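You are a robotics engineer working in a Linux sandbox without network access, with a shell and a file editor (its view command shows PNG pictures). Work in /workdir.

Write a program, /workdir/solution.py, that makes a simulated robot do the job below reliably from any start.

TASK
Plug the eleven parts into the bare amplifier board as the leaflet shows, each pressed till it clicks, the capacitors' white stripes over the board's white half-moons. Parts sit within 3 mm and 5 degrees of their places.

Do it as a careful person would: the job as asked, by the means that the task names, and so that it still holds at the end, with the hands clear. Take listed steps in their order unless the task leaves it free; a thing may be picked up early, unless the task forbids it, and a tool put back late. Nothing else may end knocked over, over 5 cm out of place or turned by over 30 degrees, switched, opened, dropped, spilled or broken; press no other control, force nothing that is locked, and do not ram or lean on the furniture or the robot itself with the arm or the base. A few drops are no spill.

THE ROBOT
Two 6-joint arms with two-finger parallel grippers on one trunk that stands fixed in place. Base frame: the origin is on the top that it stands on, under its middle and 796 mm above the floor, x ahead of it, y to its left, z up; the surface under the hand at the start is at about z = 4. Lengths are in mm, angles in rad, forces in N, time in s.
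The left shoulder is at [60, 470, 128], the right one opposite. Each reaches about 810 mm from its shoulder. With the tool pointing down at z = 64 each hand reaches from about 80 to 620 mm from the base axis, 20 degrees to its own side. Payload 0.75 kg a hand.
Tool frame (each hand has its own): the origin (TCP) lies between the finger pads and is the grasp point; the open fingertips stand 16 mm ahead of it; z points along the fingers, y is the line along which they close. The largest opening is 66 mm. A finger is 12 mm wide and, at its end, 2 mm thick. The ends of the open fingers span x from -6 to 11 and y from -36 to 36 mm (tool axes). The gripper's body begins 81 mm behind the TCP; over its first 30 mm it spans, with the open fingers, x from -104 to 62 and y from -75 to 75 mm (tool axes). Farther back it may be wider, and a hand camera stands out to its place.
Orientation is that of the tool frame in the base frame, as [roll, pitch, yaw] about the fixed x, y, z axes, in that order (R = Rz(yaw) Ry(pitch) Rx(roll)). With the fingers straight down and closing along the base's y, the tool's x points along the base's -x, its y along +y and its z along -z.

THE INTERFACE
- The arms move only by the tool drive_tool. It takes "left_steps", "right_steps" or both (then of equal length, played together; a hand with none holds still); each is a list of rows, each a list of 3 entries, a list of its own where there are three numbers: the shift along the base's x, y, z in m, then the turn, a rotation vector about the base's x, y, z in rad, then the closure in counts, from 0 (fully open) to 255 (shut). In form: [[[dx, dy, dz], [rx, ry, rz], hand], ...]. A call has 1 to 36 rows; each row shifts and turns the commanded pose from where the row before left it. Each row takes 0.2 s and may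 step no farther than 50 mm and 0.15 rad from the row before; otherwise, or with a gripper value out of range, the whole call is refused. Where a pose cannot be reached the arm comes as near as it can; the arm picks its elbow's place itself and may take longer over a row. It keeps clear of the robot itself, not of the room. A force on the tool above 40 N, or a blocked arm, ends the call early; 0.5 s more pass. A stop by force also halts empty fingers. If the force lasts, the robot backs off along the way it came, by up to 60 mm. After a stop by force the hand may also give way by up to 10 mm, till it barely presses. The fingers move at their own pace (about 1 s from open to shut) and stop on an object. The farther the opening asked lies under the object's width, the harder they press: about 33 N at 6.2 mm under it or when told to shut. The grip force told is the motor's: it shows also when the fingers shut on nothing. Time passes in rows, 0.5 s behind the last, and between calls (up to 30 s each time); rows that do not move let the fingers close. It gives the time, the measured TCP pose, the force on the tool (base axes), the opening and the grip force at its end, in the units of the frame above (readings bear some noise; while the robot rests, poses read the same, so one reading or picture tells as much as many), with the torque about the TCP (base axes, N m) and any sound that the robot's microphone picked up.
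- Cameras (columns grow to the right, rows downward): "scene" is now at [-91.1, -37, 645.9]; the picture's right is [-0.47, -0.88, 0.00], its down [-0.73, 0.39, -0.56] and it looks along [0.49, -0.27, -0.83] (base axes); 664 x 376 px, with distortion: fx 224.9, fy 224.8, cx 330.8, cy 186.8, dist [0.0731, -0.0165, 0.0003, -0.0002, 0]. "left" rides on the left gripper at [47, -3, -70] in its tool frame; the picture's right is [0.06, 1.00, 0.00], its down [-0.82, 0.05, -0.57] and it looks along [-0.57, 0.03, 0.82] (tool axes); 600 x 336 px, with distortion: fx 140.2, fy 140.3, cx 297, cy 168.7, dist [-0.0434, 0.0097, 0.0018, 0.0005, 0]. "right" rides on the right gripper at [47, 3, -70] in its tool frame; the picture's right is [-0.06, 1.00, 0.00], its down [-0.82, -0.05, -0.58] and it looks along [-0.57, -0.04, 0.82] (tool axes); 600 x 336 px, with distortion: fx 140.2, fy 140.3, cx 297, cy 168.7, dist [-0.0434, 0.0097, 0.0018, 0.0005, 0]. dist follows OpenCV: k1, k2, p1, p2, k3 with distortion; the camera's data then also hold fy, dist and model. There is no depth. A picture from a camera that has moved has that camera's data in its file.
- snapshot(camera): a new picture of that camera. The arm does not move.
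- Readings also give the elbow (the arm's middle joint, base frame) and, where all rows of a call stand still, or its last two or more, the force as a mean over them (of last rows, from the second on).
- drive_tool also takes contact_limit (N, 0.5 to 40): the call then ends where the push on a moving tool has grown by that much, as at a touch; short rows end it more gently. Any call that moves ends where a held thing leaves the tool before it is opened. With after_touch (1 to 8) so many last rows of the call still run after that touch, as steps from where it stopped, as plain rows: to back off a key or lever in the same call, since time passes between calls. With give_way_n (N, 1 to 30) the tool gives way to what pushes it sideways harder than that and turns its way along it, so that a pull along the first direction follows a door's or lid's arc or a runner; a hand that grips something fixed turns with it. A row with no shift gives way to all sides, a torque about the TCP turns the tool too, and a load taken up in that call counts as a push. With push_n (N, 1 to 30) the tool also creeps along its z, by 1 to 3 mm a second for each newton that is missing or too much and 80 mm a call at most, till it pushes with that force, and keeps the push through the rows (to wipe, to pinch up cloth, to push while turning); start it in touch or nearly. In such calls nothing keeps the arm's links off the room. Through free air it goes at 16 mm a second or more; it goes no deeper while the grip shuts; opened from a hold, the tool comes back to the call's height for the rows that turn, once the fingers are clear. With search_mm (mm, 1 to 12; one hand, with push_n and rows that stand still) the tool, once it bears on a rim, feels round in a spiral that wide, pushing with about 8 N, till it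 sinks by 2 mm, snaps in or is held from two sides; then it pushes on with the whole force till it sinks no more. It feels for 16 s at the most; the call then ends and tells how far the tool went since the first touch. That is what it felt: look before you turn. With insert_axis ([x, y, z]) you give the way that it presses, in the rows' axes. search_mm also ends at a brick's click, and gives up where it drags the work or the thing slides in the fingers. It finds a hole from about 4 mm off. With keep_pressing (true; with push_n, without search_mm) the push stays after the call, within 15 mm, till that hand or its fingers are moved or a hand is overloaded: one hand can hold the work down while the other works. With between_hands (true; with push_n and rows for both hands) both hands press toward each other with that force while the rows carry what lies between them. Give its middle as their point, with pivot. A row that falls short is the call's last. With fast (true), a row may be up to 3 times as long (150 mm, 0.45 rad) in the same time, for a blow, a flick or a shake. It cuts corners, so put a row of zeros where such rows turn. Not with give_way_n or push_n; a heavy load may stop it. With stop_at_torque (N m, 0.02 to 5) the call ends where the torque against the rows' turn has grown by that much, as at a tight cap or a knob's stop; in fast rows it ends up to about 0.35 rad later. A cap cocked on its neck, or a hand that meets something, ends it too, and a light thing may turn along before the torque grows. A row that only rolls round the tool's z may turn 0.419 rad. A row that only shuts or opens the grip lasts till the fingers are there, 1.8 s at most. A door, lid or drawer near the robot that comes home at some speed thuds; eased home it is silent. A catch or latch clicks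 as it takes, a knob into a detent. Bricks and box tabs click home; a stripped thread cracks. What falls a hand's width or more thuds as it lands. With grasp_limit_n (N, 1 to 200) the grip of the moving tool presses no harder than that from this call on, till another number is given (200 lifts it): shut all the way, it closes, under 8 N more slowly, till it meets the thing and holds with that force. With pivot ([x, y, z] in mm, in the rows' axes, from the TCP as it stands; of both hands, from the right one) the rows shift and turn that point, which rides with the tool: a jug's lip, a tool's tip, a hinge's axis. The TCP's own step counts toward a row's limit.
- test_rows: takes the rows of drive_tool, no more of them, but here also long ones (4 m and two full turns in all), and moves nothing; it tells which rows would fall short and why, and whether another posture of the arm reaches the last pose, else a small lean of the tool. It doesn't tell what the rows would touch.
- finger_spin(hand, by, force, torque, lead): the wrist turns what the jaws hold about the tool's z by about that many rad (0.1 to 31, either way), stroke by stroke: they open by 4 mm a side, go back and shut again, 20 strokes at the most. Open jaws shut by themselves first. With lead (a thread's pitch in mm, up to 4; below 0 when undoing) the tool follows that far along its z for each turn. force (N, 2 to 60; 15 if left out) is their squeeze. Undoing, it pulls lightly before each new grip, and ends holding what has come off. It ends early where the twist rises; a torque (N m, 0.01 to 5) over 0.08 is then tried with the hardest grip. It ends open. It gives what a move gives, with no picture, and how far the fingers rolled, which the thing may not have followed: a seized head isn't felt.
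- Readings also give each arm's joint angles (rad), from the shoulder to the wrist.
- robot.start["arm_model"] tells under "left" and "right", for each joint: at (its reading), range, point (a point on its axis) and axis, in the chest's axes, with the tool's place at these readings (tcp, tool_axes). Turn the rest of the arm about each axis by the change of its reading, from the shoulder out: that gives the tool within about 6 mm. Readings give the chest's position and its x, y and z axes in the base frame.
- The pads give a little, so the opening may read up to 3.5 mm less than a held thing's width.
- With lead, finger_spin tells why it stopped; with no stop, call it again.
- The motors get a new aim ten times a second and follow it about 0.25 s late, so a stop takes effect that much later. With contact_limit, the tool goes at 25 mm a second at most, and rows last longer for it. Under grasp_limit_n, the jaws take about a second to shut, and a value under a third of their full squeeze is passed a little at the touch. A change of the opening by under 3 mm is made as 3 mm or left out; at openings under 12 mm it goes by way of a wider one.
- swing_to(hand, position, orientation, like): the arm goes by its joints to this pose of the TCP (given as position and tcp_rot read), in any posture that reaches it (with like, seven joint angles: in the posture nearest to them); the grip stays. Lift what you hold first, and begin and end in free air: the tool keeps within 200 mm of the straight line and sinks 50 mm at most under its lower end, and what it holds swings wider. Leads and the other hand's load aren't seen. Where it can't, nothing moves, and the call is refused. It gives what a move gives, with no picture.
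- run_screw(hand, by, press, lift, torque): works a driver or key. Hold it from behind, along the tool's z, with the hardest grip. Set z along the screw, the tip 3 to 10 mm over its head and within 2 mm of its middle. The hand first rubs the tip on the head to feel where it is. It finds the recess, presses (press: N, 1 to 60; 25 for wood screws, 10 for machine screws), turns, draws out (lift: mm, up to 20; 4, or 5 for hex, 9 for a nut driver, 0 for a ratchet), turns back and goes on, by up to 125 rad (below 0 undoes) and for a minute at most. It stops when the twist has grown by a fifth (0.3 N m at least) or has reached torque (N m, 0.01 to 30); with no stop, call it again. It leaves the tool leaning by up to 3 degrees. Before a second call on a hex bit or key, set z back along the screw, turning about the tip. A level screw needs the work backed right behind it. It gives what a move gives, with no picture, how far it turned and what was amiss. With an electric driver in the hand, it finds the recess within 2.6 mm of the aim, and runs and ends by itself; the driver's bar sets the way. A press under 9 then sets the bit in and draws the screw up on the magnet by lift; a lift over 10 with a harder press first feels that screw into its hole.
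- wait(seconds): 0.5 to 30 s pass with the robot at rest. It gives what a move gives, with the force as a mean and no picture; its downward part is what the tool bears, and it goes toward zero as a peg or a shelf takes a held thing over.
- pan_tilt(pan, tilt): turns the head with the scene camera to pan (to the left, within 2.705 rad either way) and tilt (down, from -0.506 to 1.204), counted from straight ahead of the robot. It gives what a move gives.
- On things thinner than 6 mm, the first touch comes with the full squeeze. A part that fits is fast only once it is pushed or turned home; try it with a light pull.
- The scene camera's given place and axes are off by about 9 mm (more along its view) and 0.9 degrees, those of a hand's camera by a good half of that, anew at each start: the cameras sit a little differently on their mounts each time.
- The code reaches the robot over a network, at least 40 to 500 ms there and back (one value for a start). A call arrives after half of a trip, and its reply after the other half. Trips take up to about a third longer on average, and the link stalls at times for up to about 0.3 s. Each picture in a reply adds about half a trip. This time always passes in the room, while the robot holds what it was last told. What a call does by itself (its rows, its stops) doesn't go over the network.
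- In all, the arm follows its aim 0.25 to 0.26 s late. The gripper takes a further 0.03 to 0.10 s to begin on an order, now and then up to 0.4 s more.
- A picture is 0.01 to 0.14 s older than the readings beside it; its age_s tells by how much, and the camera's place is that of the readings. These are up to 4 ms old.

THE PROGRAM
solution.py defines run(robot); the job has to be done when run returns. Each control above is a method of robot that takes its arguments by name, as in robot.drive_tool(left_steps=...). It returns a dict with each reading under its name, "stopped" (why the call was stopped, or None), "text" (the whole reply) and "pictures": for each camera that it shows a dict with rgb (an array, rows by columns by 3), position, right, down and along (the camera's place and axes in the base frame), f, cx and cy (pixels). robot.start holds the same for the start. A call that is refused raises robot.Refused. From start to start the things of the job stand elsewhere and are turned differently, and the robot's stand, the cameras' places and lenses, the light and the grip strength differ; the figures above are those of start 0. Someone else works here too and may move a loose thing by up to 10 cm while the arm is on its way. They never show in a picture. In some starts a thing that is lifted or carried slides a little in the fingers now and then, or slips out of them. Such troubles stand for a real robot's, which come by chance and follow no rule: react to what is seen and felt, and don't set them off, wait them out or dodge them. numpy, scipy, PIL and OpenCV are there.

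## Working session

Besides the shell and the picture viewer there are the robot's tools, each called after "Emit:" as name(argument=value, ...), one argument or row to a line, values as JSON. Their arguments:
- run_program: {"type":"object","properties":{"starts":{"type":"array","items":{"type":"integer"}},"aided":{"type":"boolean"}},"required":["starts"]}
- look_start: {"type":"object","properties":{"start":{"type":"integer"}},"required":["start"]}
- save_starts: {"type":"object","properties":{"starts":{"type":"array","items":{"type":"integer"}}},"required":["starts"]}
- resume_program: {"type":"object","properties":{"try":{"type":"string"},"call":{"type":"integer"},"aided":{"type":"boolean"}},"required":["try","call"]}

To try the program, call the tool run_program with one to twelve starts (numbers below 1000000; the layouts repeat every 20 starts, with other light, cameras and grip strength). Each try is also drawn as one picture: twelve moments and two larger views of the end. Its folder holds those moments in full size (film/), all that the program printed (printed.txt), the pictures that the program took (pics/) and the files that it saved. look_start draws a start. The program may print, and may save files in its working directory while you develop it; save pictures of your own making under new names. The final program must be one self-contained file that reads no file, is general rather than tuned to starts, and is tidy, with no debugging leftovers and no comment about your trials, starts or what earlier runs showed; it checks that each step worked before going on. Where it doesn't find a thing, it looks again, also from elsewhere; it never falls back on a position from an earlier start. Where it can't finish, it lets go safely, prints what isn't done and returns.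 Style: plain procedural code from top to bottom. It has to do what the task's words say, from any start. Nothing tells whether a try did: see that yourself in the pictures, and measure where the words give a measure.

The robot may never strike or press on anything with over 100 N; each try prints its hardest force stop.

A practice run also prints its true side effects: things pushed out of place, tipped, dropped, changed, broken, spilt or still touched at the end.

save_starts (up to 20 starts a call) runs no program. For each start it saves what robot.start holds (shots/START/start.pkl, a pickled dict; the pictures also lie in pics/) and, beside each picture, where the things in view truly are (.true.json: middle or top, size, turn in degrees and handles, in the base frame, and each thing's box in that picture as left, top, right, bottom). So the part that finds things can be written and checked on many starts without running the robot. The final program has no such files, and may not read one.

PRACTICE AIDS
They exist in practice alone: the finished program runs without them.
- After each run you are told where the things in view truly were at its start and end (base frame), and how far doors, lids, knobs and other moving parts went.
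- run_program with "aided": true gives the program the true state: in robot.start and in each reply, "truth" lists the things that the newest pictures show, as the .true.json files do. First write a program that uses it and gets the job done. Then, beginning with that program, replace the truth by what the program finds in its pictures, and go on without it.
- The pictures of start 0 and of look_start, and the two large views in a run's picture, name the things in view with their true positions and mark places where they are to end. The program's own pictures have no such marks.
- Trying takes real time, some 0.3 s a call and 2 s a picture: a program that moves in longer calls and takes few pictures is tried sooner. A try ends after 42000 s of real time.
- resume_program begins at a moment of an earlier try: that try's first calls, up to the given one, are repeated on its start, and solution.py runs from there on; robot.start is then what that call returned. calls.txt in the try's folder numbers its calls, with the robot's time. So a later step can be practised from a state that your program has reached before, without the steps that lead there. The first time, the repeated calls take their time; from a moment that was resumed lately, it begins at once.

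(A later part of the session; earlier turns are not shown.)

```bash
cd /workdir && cat src/50_find.py src/60_plan.py
```

```text
# ---------------------------------------------------------------- finding the stands and the parts

# In the bench's frame, which is where the board lies at first.
TABLE_TOP = -25.6
MAT_TOP = -21.6
MAT_FRONT = -72.0
STAND_TOP = -9.2


def fixtures():
    return [{'shape': HOLDER, 'pose': WORLD['board']}] + WORLD['stands']


def resting_parts(but=None):
    return [part for part in WORLD['parts'] if part['pose'] is not None and part is not but]


def middle_of(part):
    return apply(part['pose'], part['shape']['middle'])


def lies_on(fixture, points):
    return np.all(abs(apply(inverse(fixture['pose']), points)[..., :2]) < fixture['shape']['hull'].max(0)[:2], -1)


def floor_under(points):
    """The height of the table, the mat, the stands or the board under points."""
    level = WORLD['bench'][2, 3] + np.where(apply(inverse(WORLD['bench']), points)[..., 0] > MAT_FRONT, MAT_TOP, TABLE_TOP)
    for fixture in fixtures():
        level = np.where(lies_on(fixture, points), fixture['pose'][2, 3], level)
    return level


def parts_mask(view):
    """The pixels that the known parts cover."""
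    mask = np.zeros(view['free'].shape, bool)
    for part in WORLD['parts']:
        placed = view['tool'] @ part['in hand'] if part is ARM[view['hand']]['held'] else part['pose']
        if placed is not None:
            mask |= cover(view, apply(placed, part['shape']['hull']))
    return grown(mask, 3)


def layers(views, points, images):
    """The images' values at a grid of points, for each view that looks down on them; NaN where it does not."""
    stack = []
    for view, image in zip(views, images):
        values, shown = sample(view, points, image)
        sight = points - view['camera'][:3, 3]
        distance = np.linalg.norm(sight, axis=-1)
        shown &= (-sight[..., 2] > 0.5 * distance) & (distance < 380) & (sight @ view['camera'][:3, 2] > 0)
        values[~shown] = np.nan
        stack.append(values)
    return np.array(stack)


def typical(stack, share=0.5):
    """The value that this share of the views stays under; zero where there is none."""
    ranks = np.round(np.maximum(np.isfinite(stack).sum(0) - 1, 0) * share).astype(int)
    return np.nan_to_num(np.take_along_axis(np.sort(stack, 0), ranks[None], 0)[0])


def mosaic(views, points):
    return typical(layers(views, points, [view['rgb'] / view['white'] for view in views]))


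def patches(views, point, radius, count, others):
    """Patches from the views that show a point best, from as different sides as may be."""
    offers = []
    for view in views:
        column, row = np.round(project(view, point)).astype(int)
        sight = view['camera'][:3, 3] - point
        distance = np.linalg.norm(sight)
        if 0 <= row < view['free'].shape[0] and 0 <= column < view['free'].shape[1] and view['free'][row, column] \
                and sight[2] > 0.4 * distance:
            offers.append([distance, sight / distance, view])
    pieces = []
    while offers and len(pieces) < count:
        _, direction, view = offers.pop(int(np.argmin([offer[0] for offer in offers])))
        piece = patch(view, point, radius, others)
        if piece is not None and piece['shown'].mean() > 0.5:
            pieces.append(piece)
            for offer in offers:
                offer[0] *= 1 + 0.5 * np.exp(-np.sum((offer[1] - direction) ** 2) / 0.15)
    return pieces


def find_stand(views, colour, guess, reach):
    """The pose of a stand near a guess, or None."""
    seen = mosaic(views, plane(guess, np.arange(-reach - 70, reach + 71, 2), np.arange(-reach - 90, reach + 91, 2)))
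    best = 0.3, None
    for angle in range(-20, 21, 2):
        x, y, _ = abs(plane(turn('z', -angle), np.arange(-70, 71, 2), np.arange(-90, 91, 2))).transpose(2, 0, 1)
        top = np.array(MATERIALS[colour][0]) * np.clip(abs(x - SLOTS[1]) / 4, 0.4, 0.9)[..., None]
        model = np.where(((x < STAND_SIZE[0]) & (y < STAND_SIZE[1]))[..., None], top, (0.68, 0.66, 0.62))
        weights = ((x < STAND_SIZE[0] + 6) & (y < STAND_SIZE[1] + 8)).astype(np.float32)
        scores = cv2.matchTemplate(seen, model.astype(np.float32), cv2.TM_CCOEFF_NORMED, mask=weights)
        _, score, _, (column, row) = cv2.minMaxLoc(np.nan_to_num(scores, posinf=0))
        if score > best[0]:
            best = score, guess @ shift(2 * row - reach, 2 * column - reach) @ turn('z', angle)
    if best[1] is None:
        return None
    pieces = patches(views, best[1][:3, 3], 100, 4, fixtures()[:1])
    return match(pieces, STANDS[colour], best[1], (4, 4, 0.1, 1e-4, 1e-4, 0.05), (2, 1, 0.5, 0, 0))[0]


def unlikeness(colours, material):
    """The squared distance of colours from a material's, in units of what is usual."""
    base, dimmest, brightest = MATERIALS[material]
    base = np.float32(base)
    lit = np.clip(colours @ base / (base @ base), dimmest, brightest)
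    return ((colours - lit[..., None] * base) ** 2).sum(-1) / (0.05 + 0.1 * lit * base.max()) ** 2


def likeness(view, material):
    """How much each pixel looks like a material. The cooler's metal is known by the ripple of its fins."""
    colours = view['rgb'] / view['white']
    if material != 'metal':
        return np.exp(-unlikeness(colours, material))
    grey = colours.max(2)
    ripple = cv2.morphologyEx(grey, cv2.MORPH_CLOSE, np.ones((3, 3), np.uint8)) - grey
    return cv2.blur(np.minimum(ripple * 10, 1), (3, 3)) * (grey - colours.min(2) < 0.15)


def peaks(votes, least):
    """The local maxima of a map, best first."""
    found = np.argwhere((votes == cv2.dilate(votes, np.ones((9, 9), np.uint8))) & (votes > least))
    return sorted(map(tuple, found), key=lambda peak: -votes[peak])


def coloured_spots(views, form):
    """The spots on the bench that look most like a kind of part."""
    points = plane(WORLD['bench'], np.arange(-220, 92, 2.0), np.arange(-340, 341, 2.0))
    points[..., 2] = floor_under(points)
    images = [likeness(view, form['key']) * ~parts_mask(view) for view in views]
    votes = np.max([typical(layers(views, points + (0, 0, height), images), 0.5) for height in (6, 13)], 0)
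    votes = cv2.GaussianBlur(votes, (0, 0), form['size'].mean() / 5)
    xx, yy, xy = (cv2.Sobel(votes, -1, dx, dy) for dx, dy in ((2, 0), (0, 2), (1, 1)))
    roundness = (-(xx + yy) - np.hypot(xx - yy, 2 * xy)) * form['size'].mean() ** 2 / 100
    return [points[peak] for peak in peaks(roundness, 0.03)]


def blocked_spots(views):
    """The spots where something stands over a slot."""
    spots = []
    for stand, x in itertools.product(WORLD['stands'], SLOTS):
        points = plane(stand['pose'], x + np.array([-5, 0, 5]), np.arange(-68, 69, 2.0))
        levels = layers(views, points, [view['rgb'].max(2) for view in views])
        depths = typical(1 - levels[:, 1] / np.maximum(levels[:, [0, 2]].min(1), 1), 0.8)
        hidden = cv2.GaussianBlur(1 - depths[None] / max(np.percentile(depths, 80), 0.05), (0, 0), 3)
        spots += [points[1, peak[1]] for peak in peaks(hidden, 0.4)]
    return spots


def lying_attitudes(form, point):
    """The ways in which a part can lie at a point. On the board it may also lean on its neighbours."""
    rolls = (0, 90) if len(form['turns']) > 1 else (0, 90, 180, 270)
    leans = (90, 60, 35) if lies_on(fixtures()[0], point) else [90]
    return [turn('y', lean) @ turn('z', roll) for lean in leans for roll in rolls] + [turn('y', 180)]


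def laid(form, attitude_, point):
    """The pose of a part that rests in an attitude with its middle over a point."""
    placed = shift(*point) @ attitude_ @ shift(*-form['middle'])
    return shift(z=floor_under(np.array(point, float)) - apply(placed, form['body'])[:, 2].min()) @ placed


def upright(placed):
    return placed[2, 2] > 0.95


def spreads_at(form, placed):
    """How far a resting part may be from its expected pose."""
    if upright(placed):
        return 3, 5, 0.15, 0.003, 0.003, 0.002 if form['kind'] == 'choke' else 0.1
    return 6, 6, 2, 0.1, 0.1, 0.3


def sweep(pieces, form, placed, shifts):
    """The best of these shifts of a placed shape, by how its colours stand out in the patches, and that score."""
    names = ['none'] + [solid['material'] for solid in form['solids'] for _ in solid['faces']]
    total, middle = 0, apply(placed, form['middle'])
    for piece in pieces:
        if 'gains' not in piece:
            size = len(piece['shown']) // 3 * 2 + 1
            plain = cv2.medianBlur(np.clip(piece['colours'] * 180, 0, 255).astype(np.uint8), size) / np.float32(180)
            oddness = np.log1p(((piece['colours'] - plain) ** 2).sum(2) / 0.12**2)
            usable = piece['shown'] & (piece['others'][::2, ::2] < 1 / np.linalg.norm(middle - piece['camera'][:3, 3]))
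            piece['gains'] = {name: (np.minimum(oddness, 2) - np.log1p(unlikeness(piece['colours'], name)) * 1.3) * usable
                              for name in set(names[1:])}
        labels = cast(piece, form, placed)[1][::2, ::2]
        scores = sum(cv2.filter2D(gains, -1, (np.array(names) == name)[labels].astype(np.float32),
                                  borderType=cv2.BORDER_CONSTANT) for name, gains in piece['gains'].items())
        local = apply(inverse(piece['camera']), np.r_[[middle], middle + shifts])
        flat = local[:, 1::-1] / local[:, 2:] / piece['pitch']
        total += map_coordinates(scores, (flat[1:] - flat[0]).T + len(scores) // 2, order=1) / max((labels > 0).sum(), 1)
    return shift(*shifts[np.argmax(total)]) @ placed, total.max() / len(pieces)


def guesses(views, form, point, others, reach=18):
    """The rough poses that a part near a point may have, each with its score, best first."""
    point = np.r_[point[:2], floor_under(point)]
    pieces = patches(views, point + (0, 0, 9), np.linalg.norm(form['size']) / 2 + reach, 3, others)
    if not pieces:
        return []
    steps = np.arange(-reach, reach + 1, 1.5)
    spots = point + corners(steps, steps, [0])
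    spots[:, 2] = floor_under(spots)
    found = [sweep(pieces, form, laid(form, turn('z', yaw) @ attitude_, point), spots - point)
             for attitude_ in lying_attitudes(form, point) for yaw in range(0, 360, 20)]
    for stand, x, angle in itertools.product(WORLD['stands'], SLOTS, (0,) if len(form['turns']) > 1 else (0, 180)):
        local = apply(inverse(stand['pose']), point)
        if abs(local[0] - x) < reach and abs(local[1]) < STAND_SIZE[1] + 10:
            placed, score = sweep(pieces, form, stand['pose'] @ shift(x, local[1]) @ turn('z', angle),
                                  corners(np.arange(-7.5, 8, 1.5), steps, [0]) @ stand['pose'][:3, :3].T)
            found.append((placed, score + 0.1))
    return sorted(found, key=lambda entry: -entry[1])


def recognise(views, form, rough, others):
    """Fits a part from rough poses. Gives each fit with its verdict, best first."""
    middle = apply(rough[0], form['middle'])
    pieces = patches(views, middle, np.linalg.norm(form['size']) / 2 + 8, 5, others)
    tries = [(guess, guess, None) for guess in rough]
    for count, blurs in ((20, (1, 0.5)), (7, (0.5, 0, 0, 0))):
        tries = [(guess, *match(pieces, form, guess, spreads_at(form, guess), blurs, placed))
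                 for guess, placed, _ in tries[:count]]
        tries.sort(key=lambda entry: -entry[2][0] * (1.05 if upright(entry[0]) else 1))
    return [entry[1:] for entry in tries]


def merit(form, placed, verdict):
    """How convincing a fit is; a true one comes to about one or more."""
    middle, (gain, misfit) = apply(placed, form['middle']), verdict[:2] / max(verdict[2], 100)
    if lies_on(fixtures()[0], middle):  # the dark board gives less contrast
        return (gain - 3 * max(0, misfit - 0.45)) / 1.5
    x, y, _ = apply(inverse(WORLD['bench']), middle)
    unusual = (x < -230 or x > 82 or abs(y) > 280) * (1.5 if form['key'] in ('black', 'metal') else 0.4)
    return (gain - max(0, misfit - 0.6) - unusual) / (1.0 if form['kind'] == 'cooler' else 2.3)


def difference(form, first, second):
    """How far apart two poses of a part are, in mm and in rad, allowing for its symmetry."""
    distance = np.linalg.norm(apply(first, form['middle']) - apply(second, form['middle']))
    return distance, min(np.linalg.norm(twist(inverse(first) @ second @ turn('z', angle))[3:]) for angle in form['turns'])


def adopt(part, fits):
    """Takes the best fit as a part's pose, and notes whether the other ways round fit clearly worse."""
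    form, (placed, verdict) = part['shape'], fits[0]
    rivals = [other[0] for rival, other in fits if difference(form, placed, rival)[1] > 0.6
              and upright(rival) >= upright(placed)]
    part.update(pose=rested(form, placed), merit=merit(form, placed, verdict), sure=max(rivals, default=0) < 0.97 * verdict[0])


def search(views):
    """Finds, in these pictures, the parts whose place is not known."""
    for part in WORLD['parts']:
        if part['pose'] is not None:
            continue
        form, others = part['shape'], fixtures() + resting_parts()
        spots = coloured_spots(views, form)[:14 if form['key'] == 'black' else 4]
        spots = (blocked_spots(views) if form['key'] in ('black', 'metal') else []) + spots
        taken = [middle_of(other) for other in resting_parts()]
        best = 0.75, None
        for spot in spots:
            if any(np.hypot(*(spot - place)[:2]) < 11 for place in taken):
                continue
            rough = guesses(views, form, spot, others)
            if not rough or rough[0][1] < 0.1:
                continue
            fits = recognise(views, form, [placed for placed, _ in rough], others)
            middle = apply(fits[0][0], form['middle'])
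            if all(np.hypot(*(middle - place)[:2]) > 11 for place in taken) and merit(form, *fits[0]) > best[0]:
                best = merit(form, *fits[0]), fits
                if best[0] > 1.12:
                    break
        if best[1] is not None:
            adopt(part, best[1])


# ---------------------------------------------------------------- what else is on the bench

LEAFLET_FOOT = 82.0
LEAFLET_LEAN = 20.0
TRUNK_FRONT = 45.0


def find_leaflet(views):
    """The frame of the leaflet's foot: that of the leaning plane on which the pictures agree best."""
    greys = [view['rgb'].mean(2).astype(np.float32) for view in views]
    best = 0.3, WORLD['bench'] @ shift(LEAFLET_FOOT - 10, 0, MAT_TOP)
    for offset, yaw in itertools.product(range(-24, 25, 2), range(-4, 5, 2)):
        foot = WORLD['bench'] @ shift(LEAFLET_FOOT + offset, 70, MAT_TOP) @ turn('z', yaw)
        stack = layers(views, plane(foot @ turn('y', LEAFLET_LEAN - 90), np.arange(8, 130, 3), np.arange(-190, 190, 3)), greys)
        details = np.array([layer - cv2.GaussianBlur(layer, (7, 7), 2.5) for layer in stack])
        known = np.isfinite(details)
        details = np.where(known, details, 0)
        agreement = (details.sum(0) ** 2 - (details**2).sum(0)).sum() / ((known.sum(0) - 1) * (details**2).sum(0) + 1e-9).sum()
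        if agreement > best[0]:
< truncated lines 303-401 >
...rough:
            adopt(part, recognise(views, form, rough, others))
            if part['sure'] and part['merit'] > 1:
                break
    return views


def inspect(part):
    """Examines a part, also where it has got to nearby. Where it is not found, its pose becomes None."""
    part['inspected'] = True
    for _ in range(2):
        views = examine(part)
        if len(views) < 2 or part['merit'] >= 0.75:
            return
        part['pose'] = None
        search(views)
        if part['pose'] is None:
            break
    part['pose'], WORLD['stale'] = None, True


def rested(form, placed):
    """A part's pose with its height put right: on the floor if it stands, else at least not in it."""
    depth = floor_under(apply(placed, form['middle'])) - apply(placed, form['body'])[:, 2].min()
    return shift(z=depth if upright(placed) else np.clip(depth, 0, 2)) @ placed


def refit(part, views, slack=0.05):
    """Corrects a resting part's pose from pictures; gives False where they show that it is not there."""
    form, placed = part['shape'], rested(part['shape'], part['pose'])
    pieces = patches(views, middle_of(part), np.linalg.norm(form['size']) / 2 + 13, 3, fixtures() + resting_parts(part))
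    if sum(compare(piece, form, placed)[0][2] for piece in pieces) <= sum((cast(piece, form, placed)[1] > 0).sum() for piece in pieces) / 12:
        return True
    spreads = spreads_at(form, placed) if upright(placed) else (3, 3, 0.3, 0.02, 0.02, 0.08)
    starts = [shift(*step) @ placed for step in corners((-8, -4, 0, 4, 8), (-8, -4, 0, 4, 8), [0]) if step.any()]
    fitted, verdict = best_match(pieces, form, placed, spreads, starts, slack)
    if merit(form, fitted, verdict) < 0.55 and verdict[0] < 1.6 * verdict[1] + 0.1 * verdict[2]:
        return False
    part['pose'] = rested(form, fitted)
    return True


def move_fixture(old, new, parts):
    for part in parts:
        part['pose'] = new @ inverse(old) @ part['pose']
    return new


def track_board(view, reach):
    """Corrects the pose of the board, and of the parts in it, from a picture; tells whether it was seen."""
    found = board_in_view(view, reach)
    if found is None:
        return False
    whiten = np.linalg.cholesky(np.linalg.inv(found[1] + np.diag([0.05] * 3 + [0.0005] * 3) ** 2)).T
    level = shift(z=WORLD['bench'][2, 3] - WORLD['board'][2, 3]) @ WORLD['board']

    def board(unknowns):
        return level @ pose(unknowns[:3] * (reach / 3, reach / 3, 0.6), unknowns[3:] * (0.002, 0.002, reach / 400))

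    def residuals(unknowns):
        return np.r_[whiten @ twist(inverse(board(unknowns) @ found[0]) @ view['camera']), unknowns]

    values = fit(residuals, np.zeros(6), 6) * (1, 1, 1, 0, 0, 1)
    inside = [part for part in resting_parts() if part['site'] is not None]
    WORLD['board'] = move_fixture(WORLD['board'], board(values), inside)
    return True


def locate_board(hand):
    """Looks for the board from well above. Gives the picture in which it was found, or None."""
    call_up(hand)
    for angles in CALIBRATION_ATTITUDES[hand][:4]:
        goal = standpoint(hand, WORLD['board'][:3, 3], attitude(*angles), 190, 28, 45)
        if goal is not None and travel(hand, goal):
            view = look(hand)
            if track_board(view, 110):
                return view
    return None


def track_stand(stand, view, point):
    """Corrects a stand's pose across its slots from their dark lines; tells whether the picture agrees with it."""
    xs, ys = np.arange(-60, 60.1, 0.25), np.arange(-69, 70, 3.0)
    points = plane(stand['pose'], xs, ys)
    colours, shown = sample(dict(view, free=view['free'] & ~parts_mask(view)), points)
    grey = colours.mean(2)
    dark = np.minimum(2.5 * (1 - grey / (cv2.morphologyEx(grey, cv2.MORPH_CLOSE, np.ones((33, 1))) + 1)), 1)
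    profile = np.r_[[-0.5] * 16, [1] * 17, [-0.5] * 16][:, None] / 17
    weights = cv2.erode(shown.astype(np.float32), np.ones((33, 1))) / (1 + np.sum((points - point) ** 2, -1) / 30**2)
    lines = cv2.filter2D(dark, -1, profile) * weights
    pivot = apply(inverse(stand['pose']), point)[1]
    moves = corners(np.arange(-20, 20.1, 0.25), np.arange(-0.1, 0.101, 0.005), [0])
    rows = [(slot + moves[:, :1] - moves[:, 1:2] * (ys - pivot) - xs[0]) * 4 for slot in SLOTS]
    scores, counts = (sum(map_coordinates(layer, [row, 0 * row + np.arange(len(ys))], order=1).sum(1) for row in rows)
                      for layer in (lines, weights))
    best = np.argmax(scores / (counts + 2) - 3 * moves[:, 1] ** 2)
    if scores[best] > 0.3 * counts[best] and counts[best] > 3:
        across, yaw, _ = moves[best]
        riders = [part for part in resting_parts() if abs(across) > 3 and lies_on(stand, middle_of(part))]
        stand['pose'] = move_fixture(stand['pose'], stand['pose'] @ pose((across, pivot, 0), (0, 0, yaw)) @ shift(y=-pivot), riders)
        return True
    return np.median(counts) < 4


def take_stock(views):
    """Finds the leaflet, the stands and the loose parts in pictures of the whole bench."""
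    WORLD['leaflet'] = find_leaflet(views)
    WORLD['stands'] = []
    for colour, y in (('pink', 200), ('white', -200)):
        placed = find_stand(views, colour, WORLD['bench'] @ shift(0, y, STAND_TOP), 120)
        if placed is not None:
            WORLD['stands'].append({'shape': STANDS[colour], 'pose': placed})
    for part in resting_parts():
        if part['site'] is None and not refit(part, views, 0.6):
            part['pose'] = None
    search(views)
    WORLD['heights'] = bench_map(views)


def look_round():
    """Goes over the whole bench again, from other sides each time."""
    WORLD['heights'] = bench_map([])
    WORLD['rounds'] += 1
    views = []
    for hand in ('right', 'left'):
        views += filter(None, [locate_board(hand)])
        views += survey(hand, (0, 25, -25)[WORLD['rounds'] % 3])
    if views:
        take_stock(views)
    WORLD['stale'] = False


# ---------------------------------------------------------------- planning grasps and regrasps

CONTACT = np.array([3.4, 0, 12])
GRIP_ROOM = 6.0
PAD_GIVE = 1.2


def roll_of(form, placed):
    """The turn about its axis by which a lying round part is off a flat side, in degrees."""
    return np.degrees(np.arctan2(placed[2, 1], placed[2, 0])) if form['round'] and abs(placed[2, 2]) < 0.7 else 0.0


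def grasps(form, placed):
    """The tool's poses in a part's frame, with the width gripped and the drawback of each."""
    depth, width, height = form['size']
    azimuths = np.arange(0, 360, 22.5 if form['round'] else 90)
    spins = np.array([turn('z', roll_of(form, placed) + azimuth) for azimuth in azimuths])
    levels = [(level, 0.02 * max(level - 10, 0) + 0.1 * (level > height - 5)) for level in np.linspace(min(height / 2, 10), height - 4, 3)]
    asides = (0, -1.7, 1.7) if form['round'] else (0, -1.7, 1.7, -3.4, 3.4)
    rows = [(shift(aside, 0, level) @ turn('y', angle), drawback + 0.01 * aside**2, 0)
            for (level, drawback), aside, angle in itertools.product(levels, asides, range(0, 360, 15))]
    rows += [(shift(0, 0, (height - PIN_LENGTH) / 2) @ turn('x', side) @ turn('z', skew) @ shift(aside, 0, up) @ turn('y', angle),
              0.8 + 0.05 * aside**2 + 0.1 * up + 0.04 * abs(skew), 1)
             for side, skew, aside, up, angle in itertools.product((90, -90), (0, -12, 12, -22, 22), (0, -1.7, 1.7), (0, 1.5),
                                                                   range(-30, 31, 15))]
    frames, drawbacks, endwise = (np.array(column) for column in zip(*rows))
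    widths = np.where(endwise, height + PIN_LENGTH, np.where(azimuths % 180 == 0, width, depth)[:, None])
    tools = spins[:, None] @ frames @ DOWN @ shift(*-CONTACT)
    tipping = 0.35 * (form['kind'] in STRIPED) * tools[..., 1, 1] ** 2  # held along its pins, a can may swivel
    return tools.reshape(-1, 4, 4), widths.ravel(), (drawbacks + tipping).ravel()


def clearance_maps(part):
    heights = height_map(part)
    return {margin: widened(heights, margin) for margin in (-3, -1.5, 0, 1.5, 3, 6, 12)}


def crowding(tools, widths, maps):
    """The drawback of having the gripper at these poses, from how near it comes to things."""
    costs = np.full(len(tools), np.inf)
    for margin, room, cost in ((3, 3, 1.0), (6, 6, 0.25), (12, 11, 0.0)):
        chosen = np.flatnonzero(np.isfinite(costs) | (margin == 3))
        costs[chosen[headroom(maps[margin], tools[chosen], BODY_POINTS) > room]] = cost
    for width in np.unique(widths):
        chosen = np.flatnonzero((widths == width) & np.isfinite(costs))
        extra = np.full(len(tools), np.inf)
        for margin, room, cost in ((-3, -1, 5.0), (-1.5, 0, 2.5), (0, 0.5, 1.0), (1.5, 1, 0.35), (3, 1.5, 0.1), (6, 3, 0.0)):
            chosen = chosen[headroom(maps[margin], tools[chosen], finger_points(width + GRIP_ROOM)) > room]
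            extra[chosen] = cost
        costs += np.where(widths == width, extra, 0)
    return costs


def awkwardness(hand, tools):
    """The drawback of an arm's posture at these poses."""
    joints = joints_for(hand, tools)
    stretch = np.maximum(0, 0.9 - joints[:, 2]) + np.maximum(0, 0.7 - joints[:, 4])
    costs = 0.6 * stretch + 0.02 * joints[:, 3] ** 2 + 0.01 * joints[:, 5] ** 2
    return np.where(reachable(joints, 0.07) & reachable(joints_for(hand, shift(z=45) @ tools), 0.04), costs, np.inf)


def ratings(placed, on_board, tools, widths, maps):
    """The cost of holding a part at a pose by each of these grasps, for each hand."""
    tools = placed @ tools
    leans = np.degrees(np.arccos(np.clip(-tools[:, 2, 2], -1, 1)))
    chosen = np.flatnonzero((leans < 54) & (abs(tools[:, 2, 1]) < 0.42))
    costs = np.full((2, len(tools)), np.inf)
    costs[:, chosen] = [awkwardness(hand, tools[chosen]) for hand in HANDS]
    chosen = np.flatnonzero(np.isfinite(costs).any(0))
    costs[:, chosen] += 0.5 + (2.5 if on_board else 0.15) * (leans[chosen] / 45) ** 2 + 2 * tools[chosen, 2, 1] ** 2 \
        + crowding(tools[chosen], widths[chosen], maps)
    return costs


def place_pose(place):
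    """The pose of a part at a place, which goes with the board or with its stand."""
    return (place['stand']['pose'] if 'stand' in place else WORLD['board' if place['kind'] == 'board' else 'bench']) @ place['local']


def board_places(part, site):
    return [{'kind': 'board', 'site': site, 'local': shift(*SITES[site][1:3]) @ turn('z', angle), 'cost': 0.0}
            for angle in part['shape']['turns']]


def slot_places(part, maps):
    """The free places where a part can be stood in a slot."""
    limit = STAND_SIZE[1] - part['shape']['size'][1] / 2 - 5
    places = [{'kind': 'slot', 'stand': stand, 'local': shift(x, y) @ turn('z', angle), 'cost': 0.2 + abs(y) / 600}
              for stand, x, y, angle in itertools.product(WORLD['stands'], SLOTS, np.linspace(-limit, limit, 6), (0, 180))]
    return [place for place in places if headroom(maps[6], place_pose(place), part['shape']['body']) > -2]


def side_attitudes(part, yaws):
    """The attitudes of a part on its side that suit its grasps."""
    return [turn('z', yaw) @ turn('y', 90) @ turn('z', roll - roll_of(part['shape'], part['pose']))
            for roll, yaw in itertools.product(range(0, 360, 90), yaws)]


def groove_places(part, maps):
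    """The free places where a round part can be laid along a slot, which keeps it from rolling."""
    form = part['shape']
    places = [{'kind': 'groove', 'stand': stand, 'cost': 0.1,
               'local': shift(x, y, form['size'][0] / 2) @ lying @ shift(*-form['middle'])}
              for stand, x, y, lying in itertools.product(WORLD['stands'], SLOTS, (-45, 0, 45), side_attitudes(part, (90, -90)))]
    return [place for place in places if form['round'] and headroom(maps[6], place_pose(place), form['hull']) > -2]


def table_spots(heights):
    """Free spots on the table in front of the board, one on each side and one in the middle."""
    ring = np.c_[np.r_[arc(12, np.arange(0, 360, 45)), arc(26, np.arange(0, 360, 20))], np.zeros(26)]
    spots = []
    for ys in ((200, 160, 230), (120, 90, 60), (-110, -150, -70)):
        points = apply(WORLD['bench'], corners((-170, -200, -130), ys, [TABLE_TOP]))
        spots += [point for point in points if headroom(heights, shift(*point), ring) > -2][:1]
    return spots


def table_places(part, maps):
    """Free places on the table where a part can be laid on a side."""
    form, places = part['shape'], []
    for point, lying in itertools.product(table_spots(maps[12]), side_attitudes(part, range(0, 360, 45))):
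        tall = np.ptp(apply(lying, form['body'])[:, 2]) - form['size'].min()
        places.append({'kind': 'table', 'local': inverse(WORLD['bench']) @ laid(form, lying, point),
                       'cost': 0.01 * tall + 2 * form['round']})
    return places


def plan(part, site):
    """The cheapest way of a part to its site, by as many regrasps as it takes.

    Gives the hand and the grasp to begin with, and the places to choose from, each with the cost that remains from there.
    """
    maps = clearance_maps(part)
    tools, widths, drawbacks = grasps(part['shape'], part['pose'])
    start = ratings(part['pose'], False, tools, widths, maps) + drawbacks
    for hand, grasp in part['failed']:
        start[HANDS.index(hand)] += 1.5 * (np.linalg.norm(tools[:, :3, :3] - grasp[:3, :3], axis=(1, 2)) < 0.5)
    places, costs = [], []
    for more, enough in ((board_places(part, site), 2.3), (slot_places(part, maps), 3.3), (groove_places(part, maps), 6.0 * part['shape']['round']),
                         (table_places(part, maps), np.inf)):
        places += more
        costs += [ratings(place_pose(place), place['kind'] == 'board', tools, widths, maps) for place in more]
        table = np.array(costs)
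        final = np.array([place['kind'] == 'board' for place in places])
        remaining = np.where(final, 0, np.inf)
        for _ in range(4):
            onward = (table + remaining[:, None, None]).min(0)
            remaining = np.where(final, 0, (table + drawbacks + onward).min((1, 2)) + [place['cost'] for place in places])
        totals = start + (table + remaining[:, None, None]).min(0)
        if totals.min() < enough:
            break
    for place, cost in zip(places, remaining):
        place['remaining'] = cost
    side, index = np.unravel_index(np.argmin(totals), totals.shape)
    return {'cost': totals.min(), 'hand': HANDS[side], 'grasp': tools[index], 'width': widths[index], 'places': places}


def destination(hand, part, places):
    """The best of the places for a part as it is held, or None."""
    maps, tools, widths = clearance_maps(part), inverse(part['in hand'])[None], np.array([ARM[hand]['opening'] + PAD_GIVE])
    costs = [place['remaining'] + ratings(place_pose(place), place['kind'] == 'board', tools, widths, maps)[HANDS.index(hand), 0]
             for place in places]
    return places[int(np.argmin(costs))] if np.isfinite(min(costs)) else None
```

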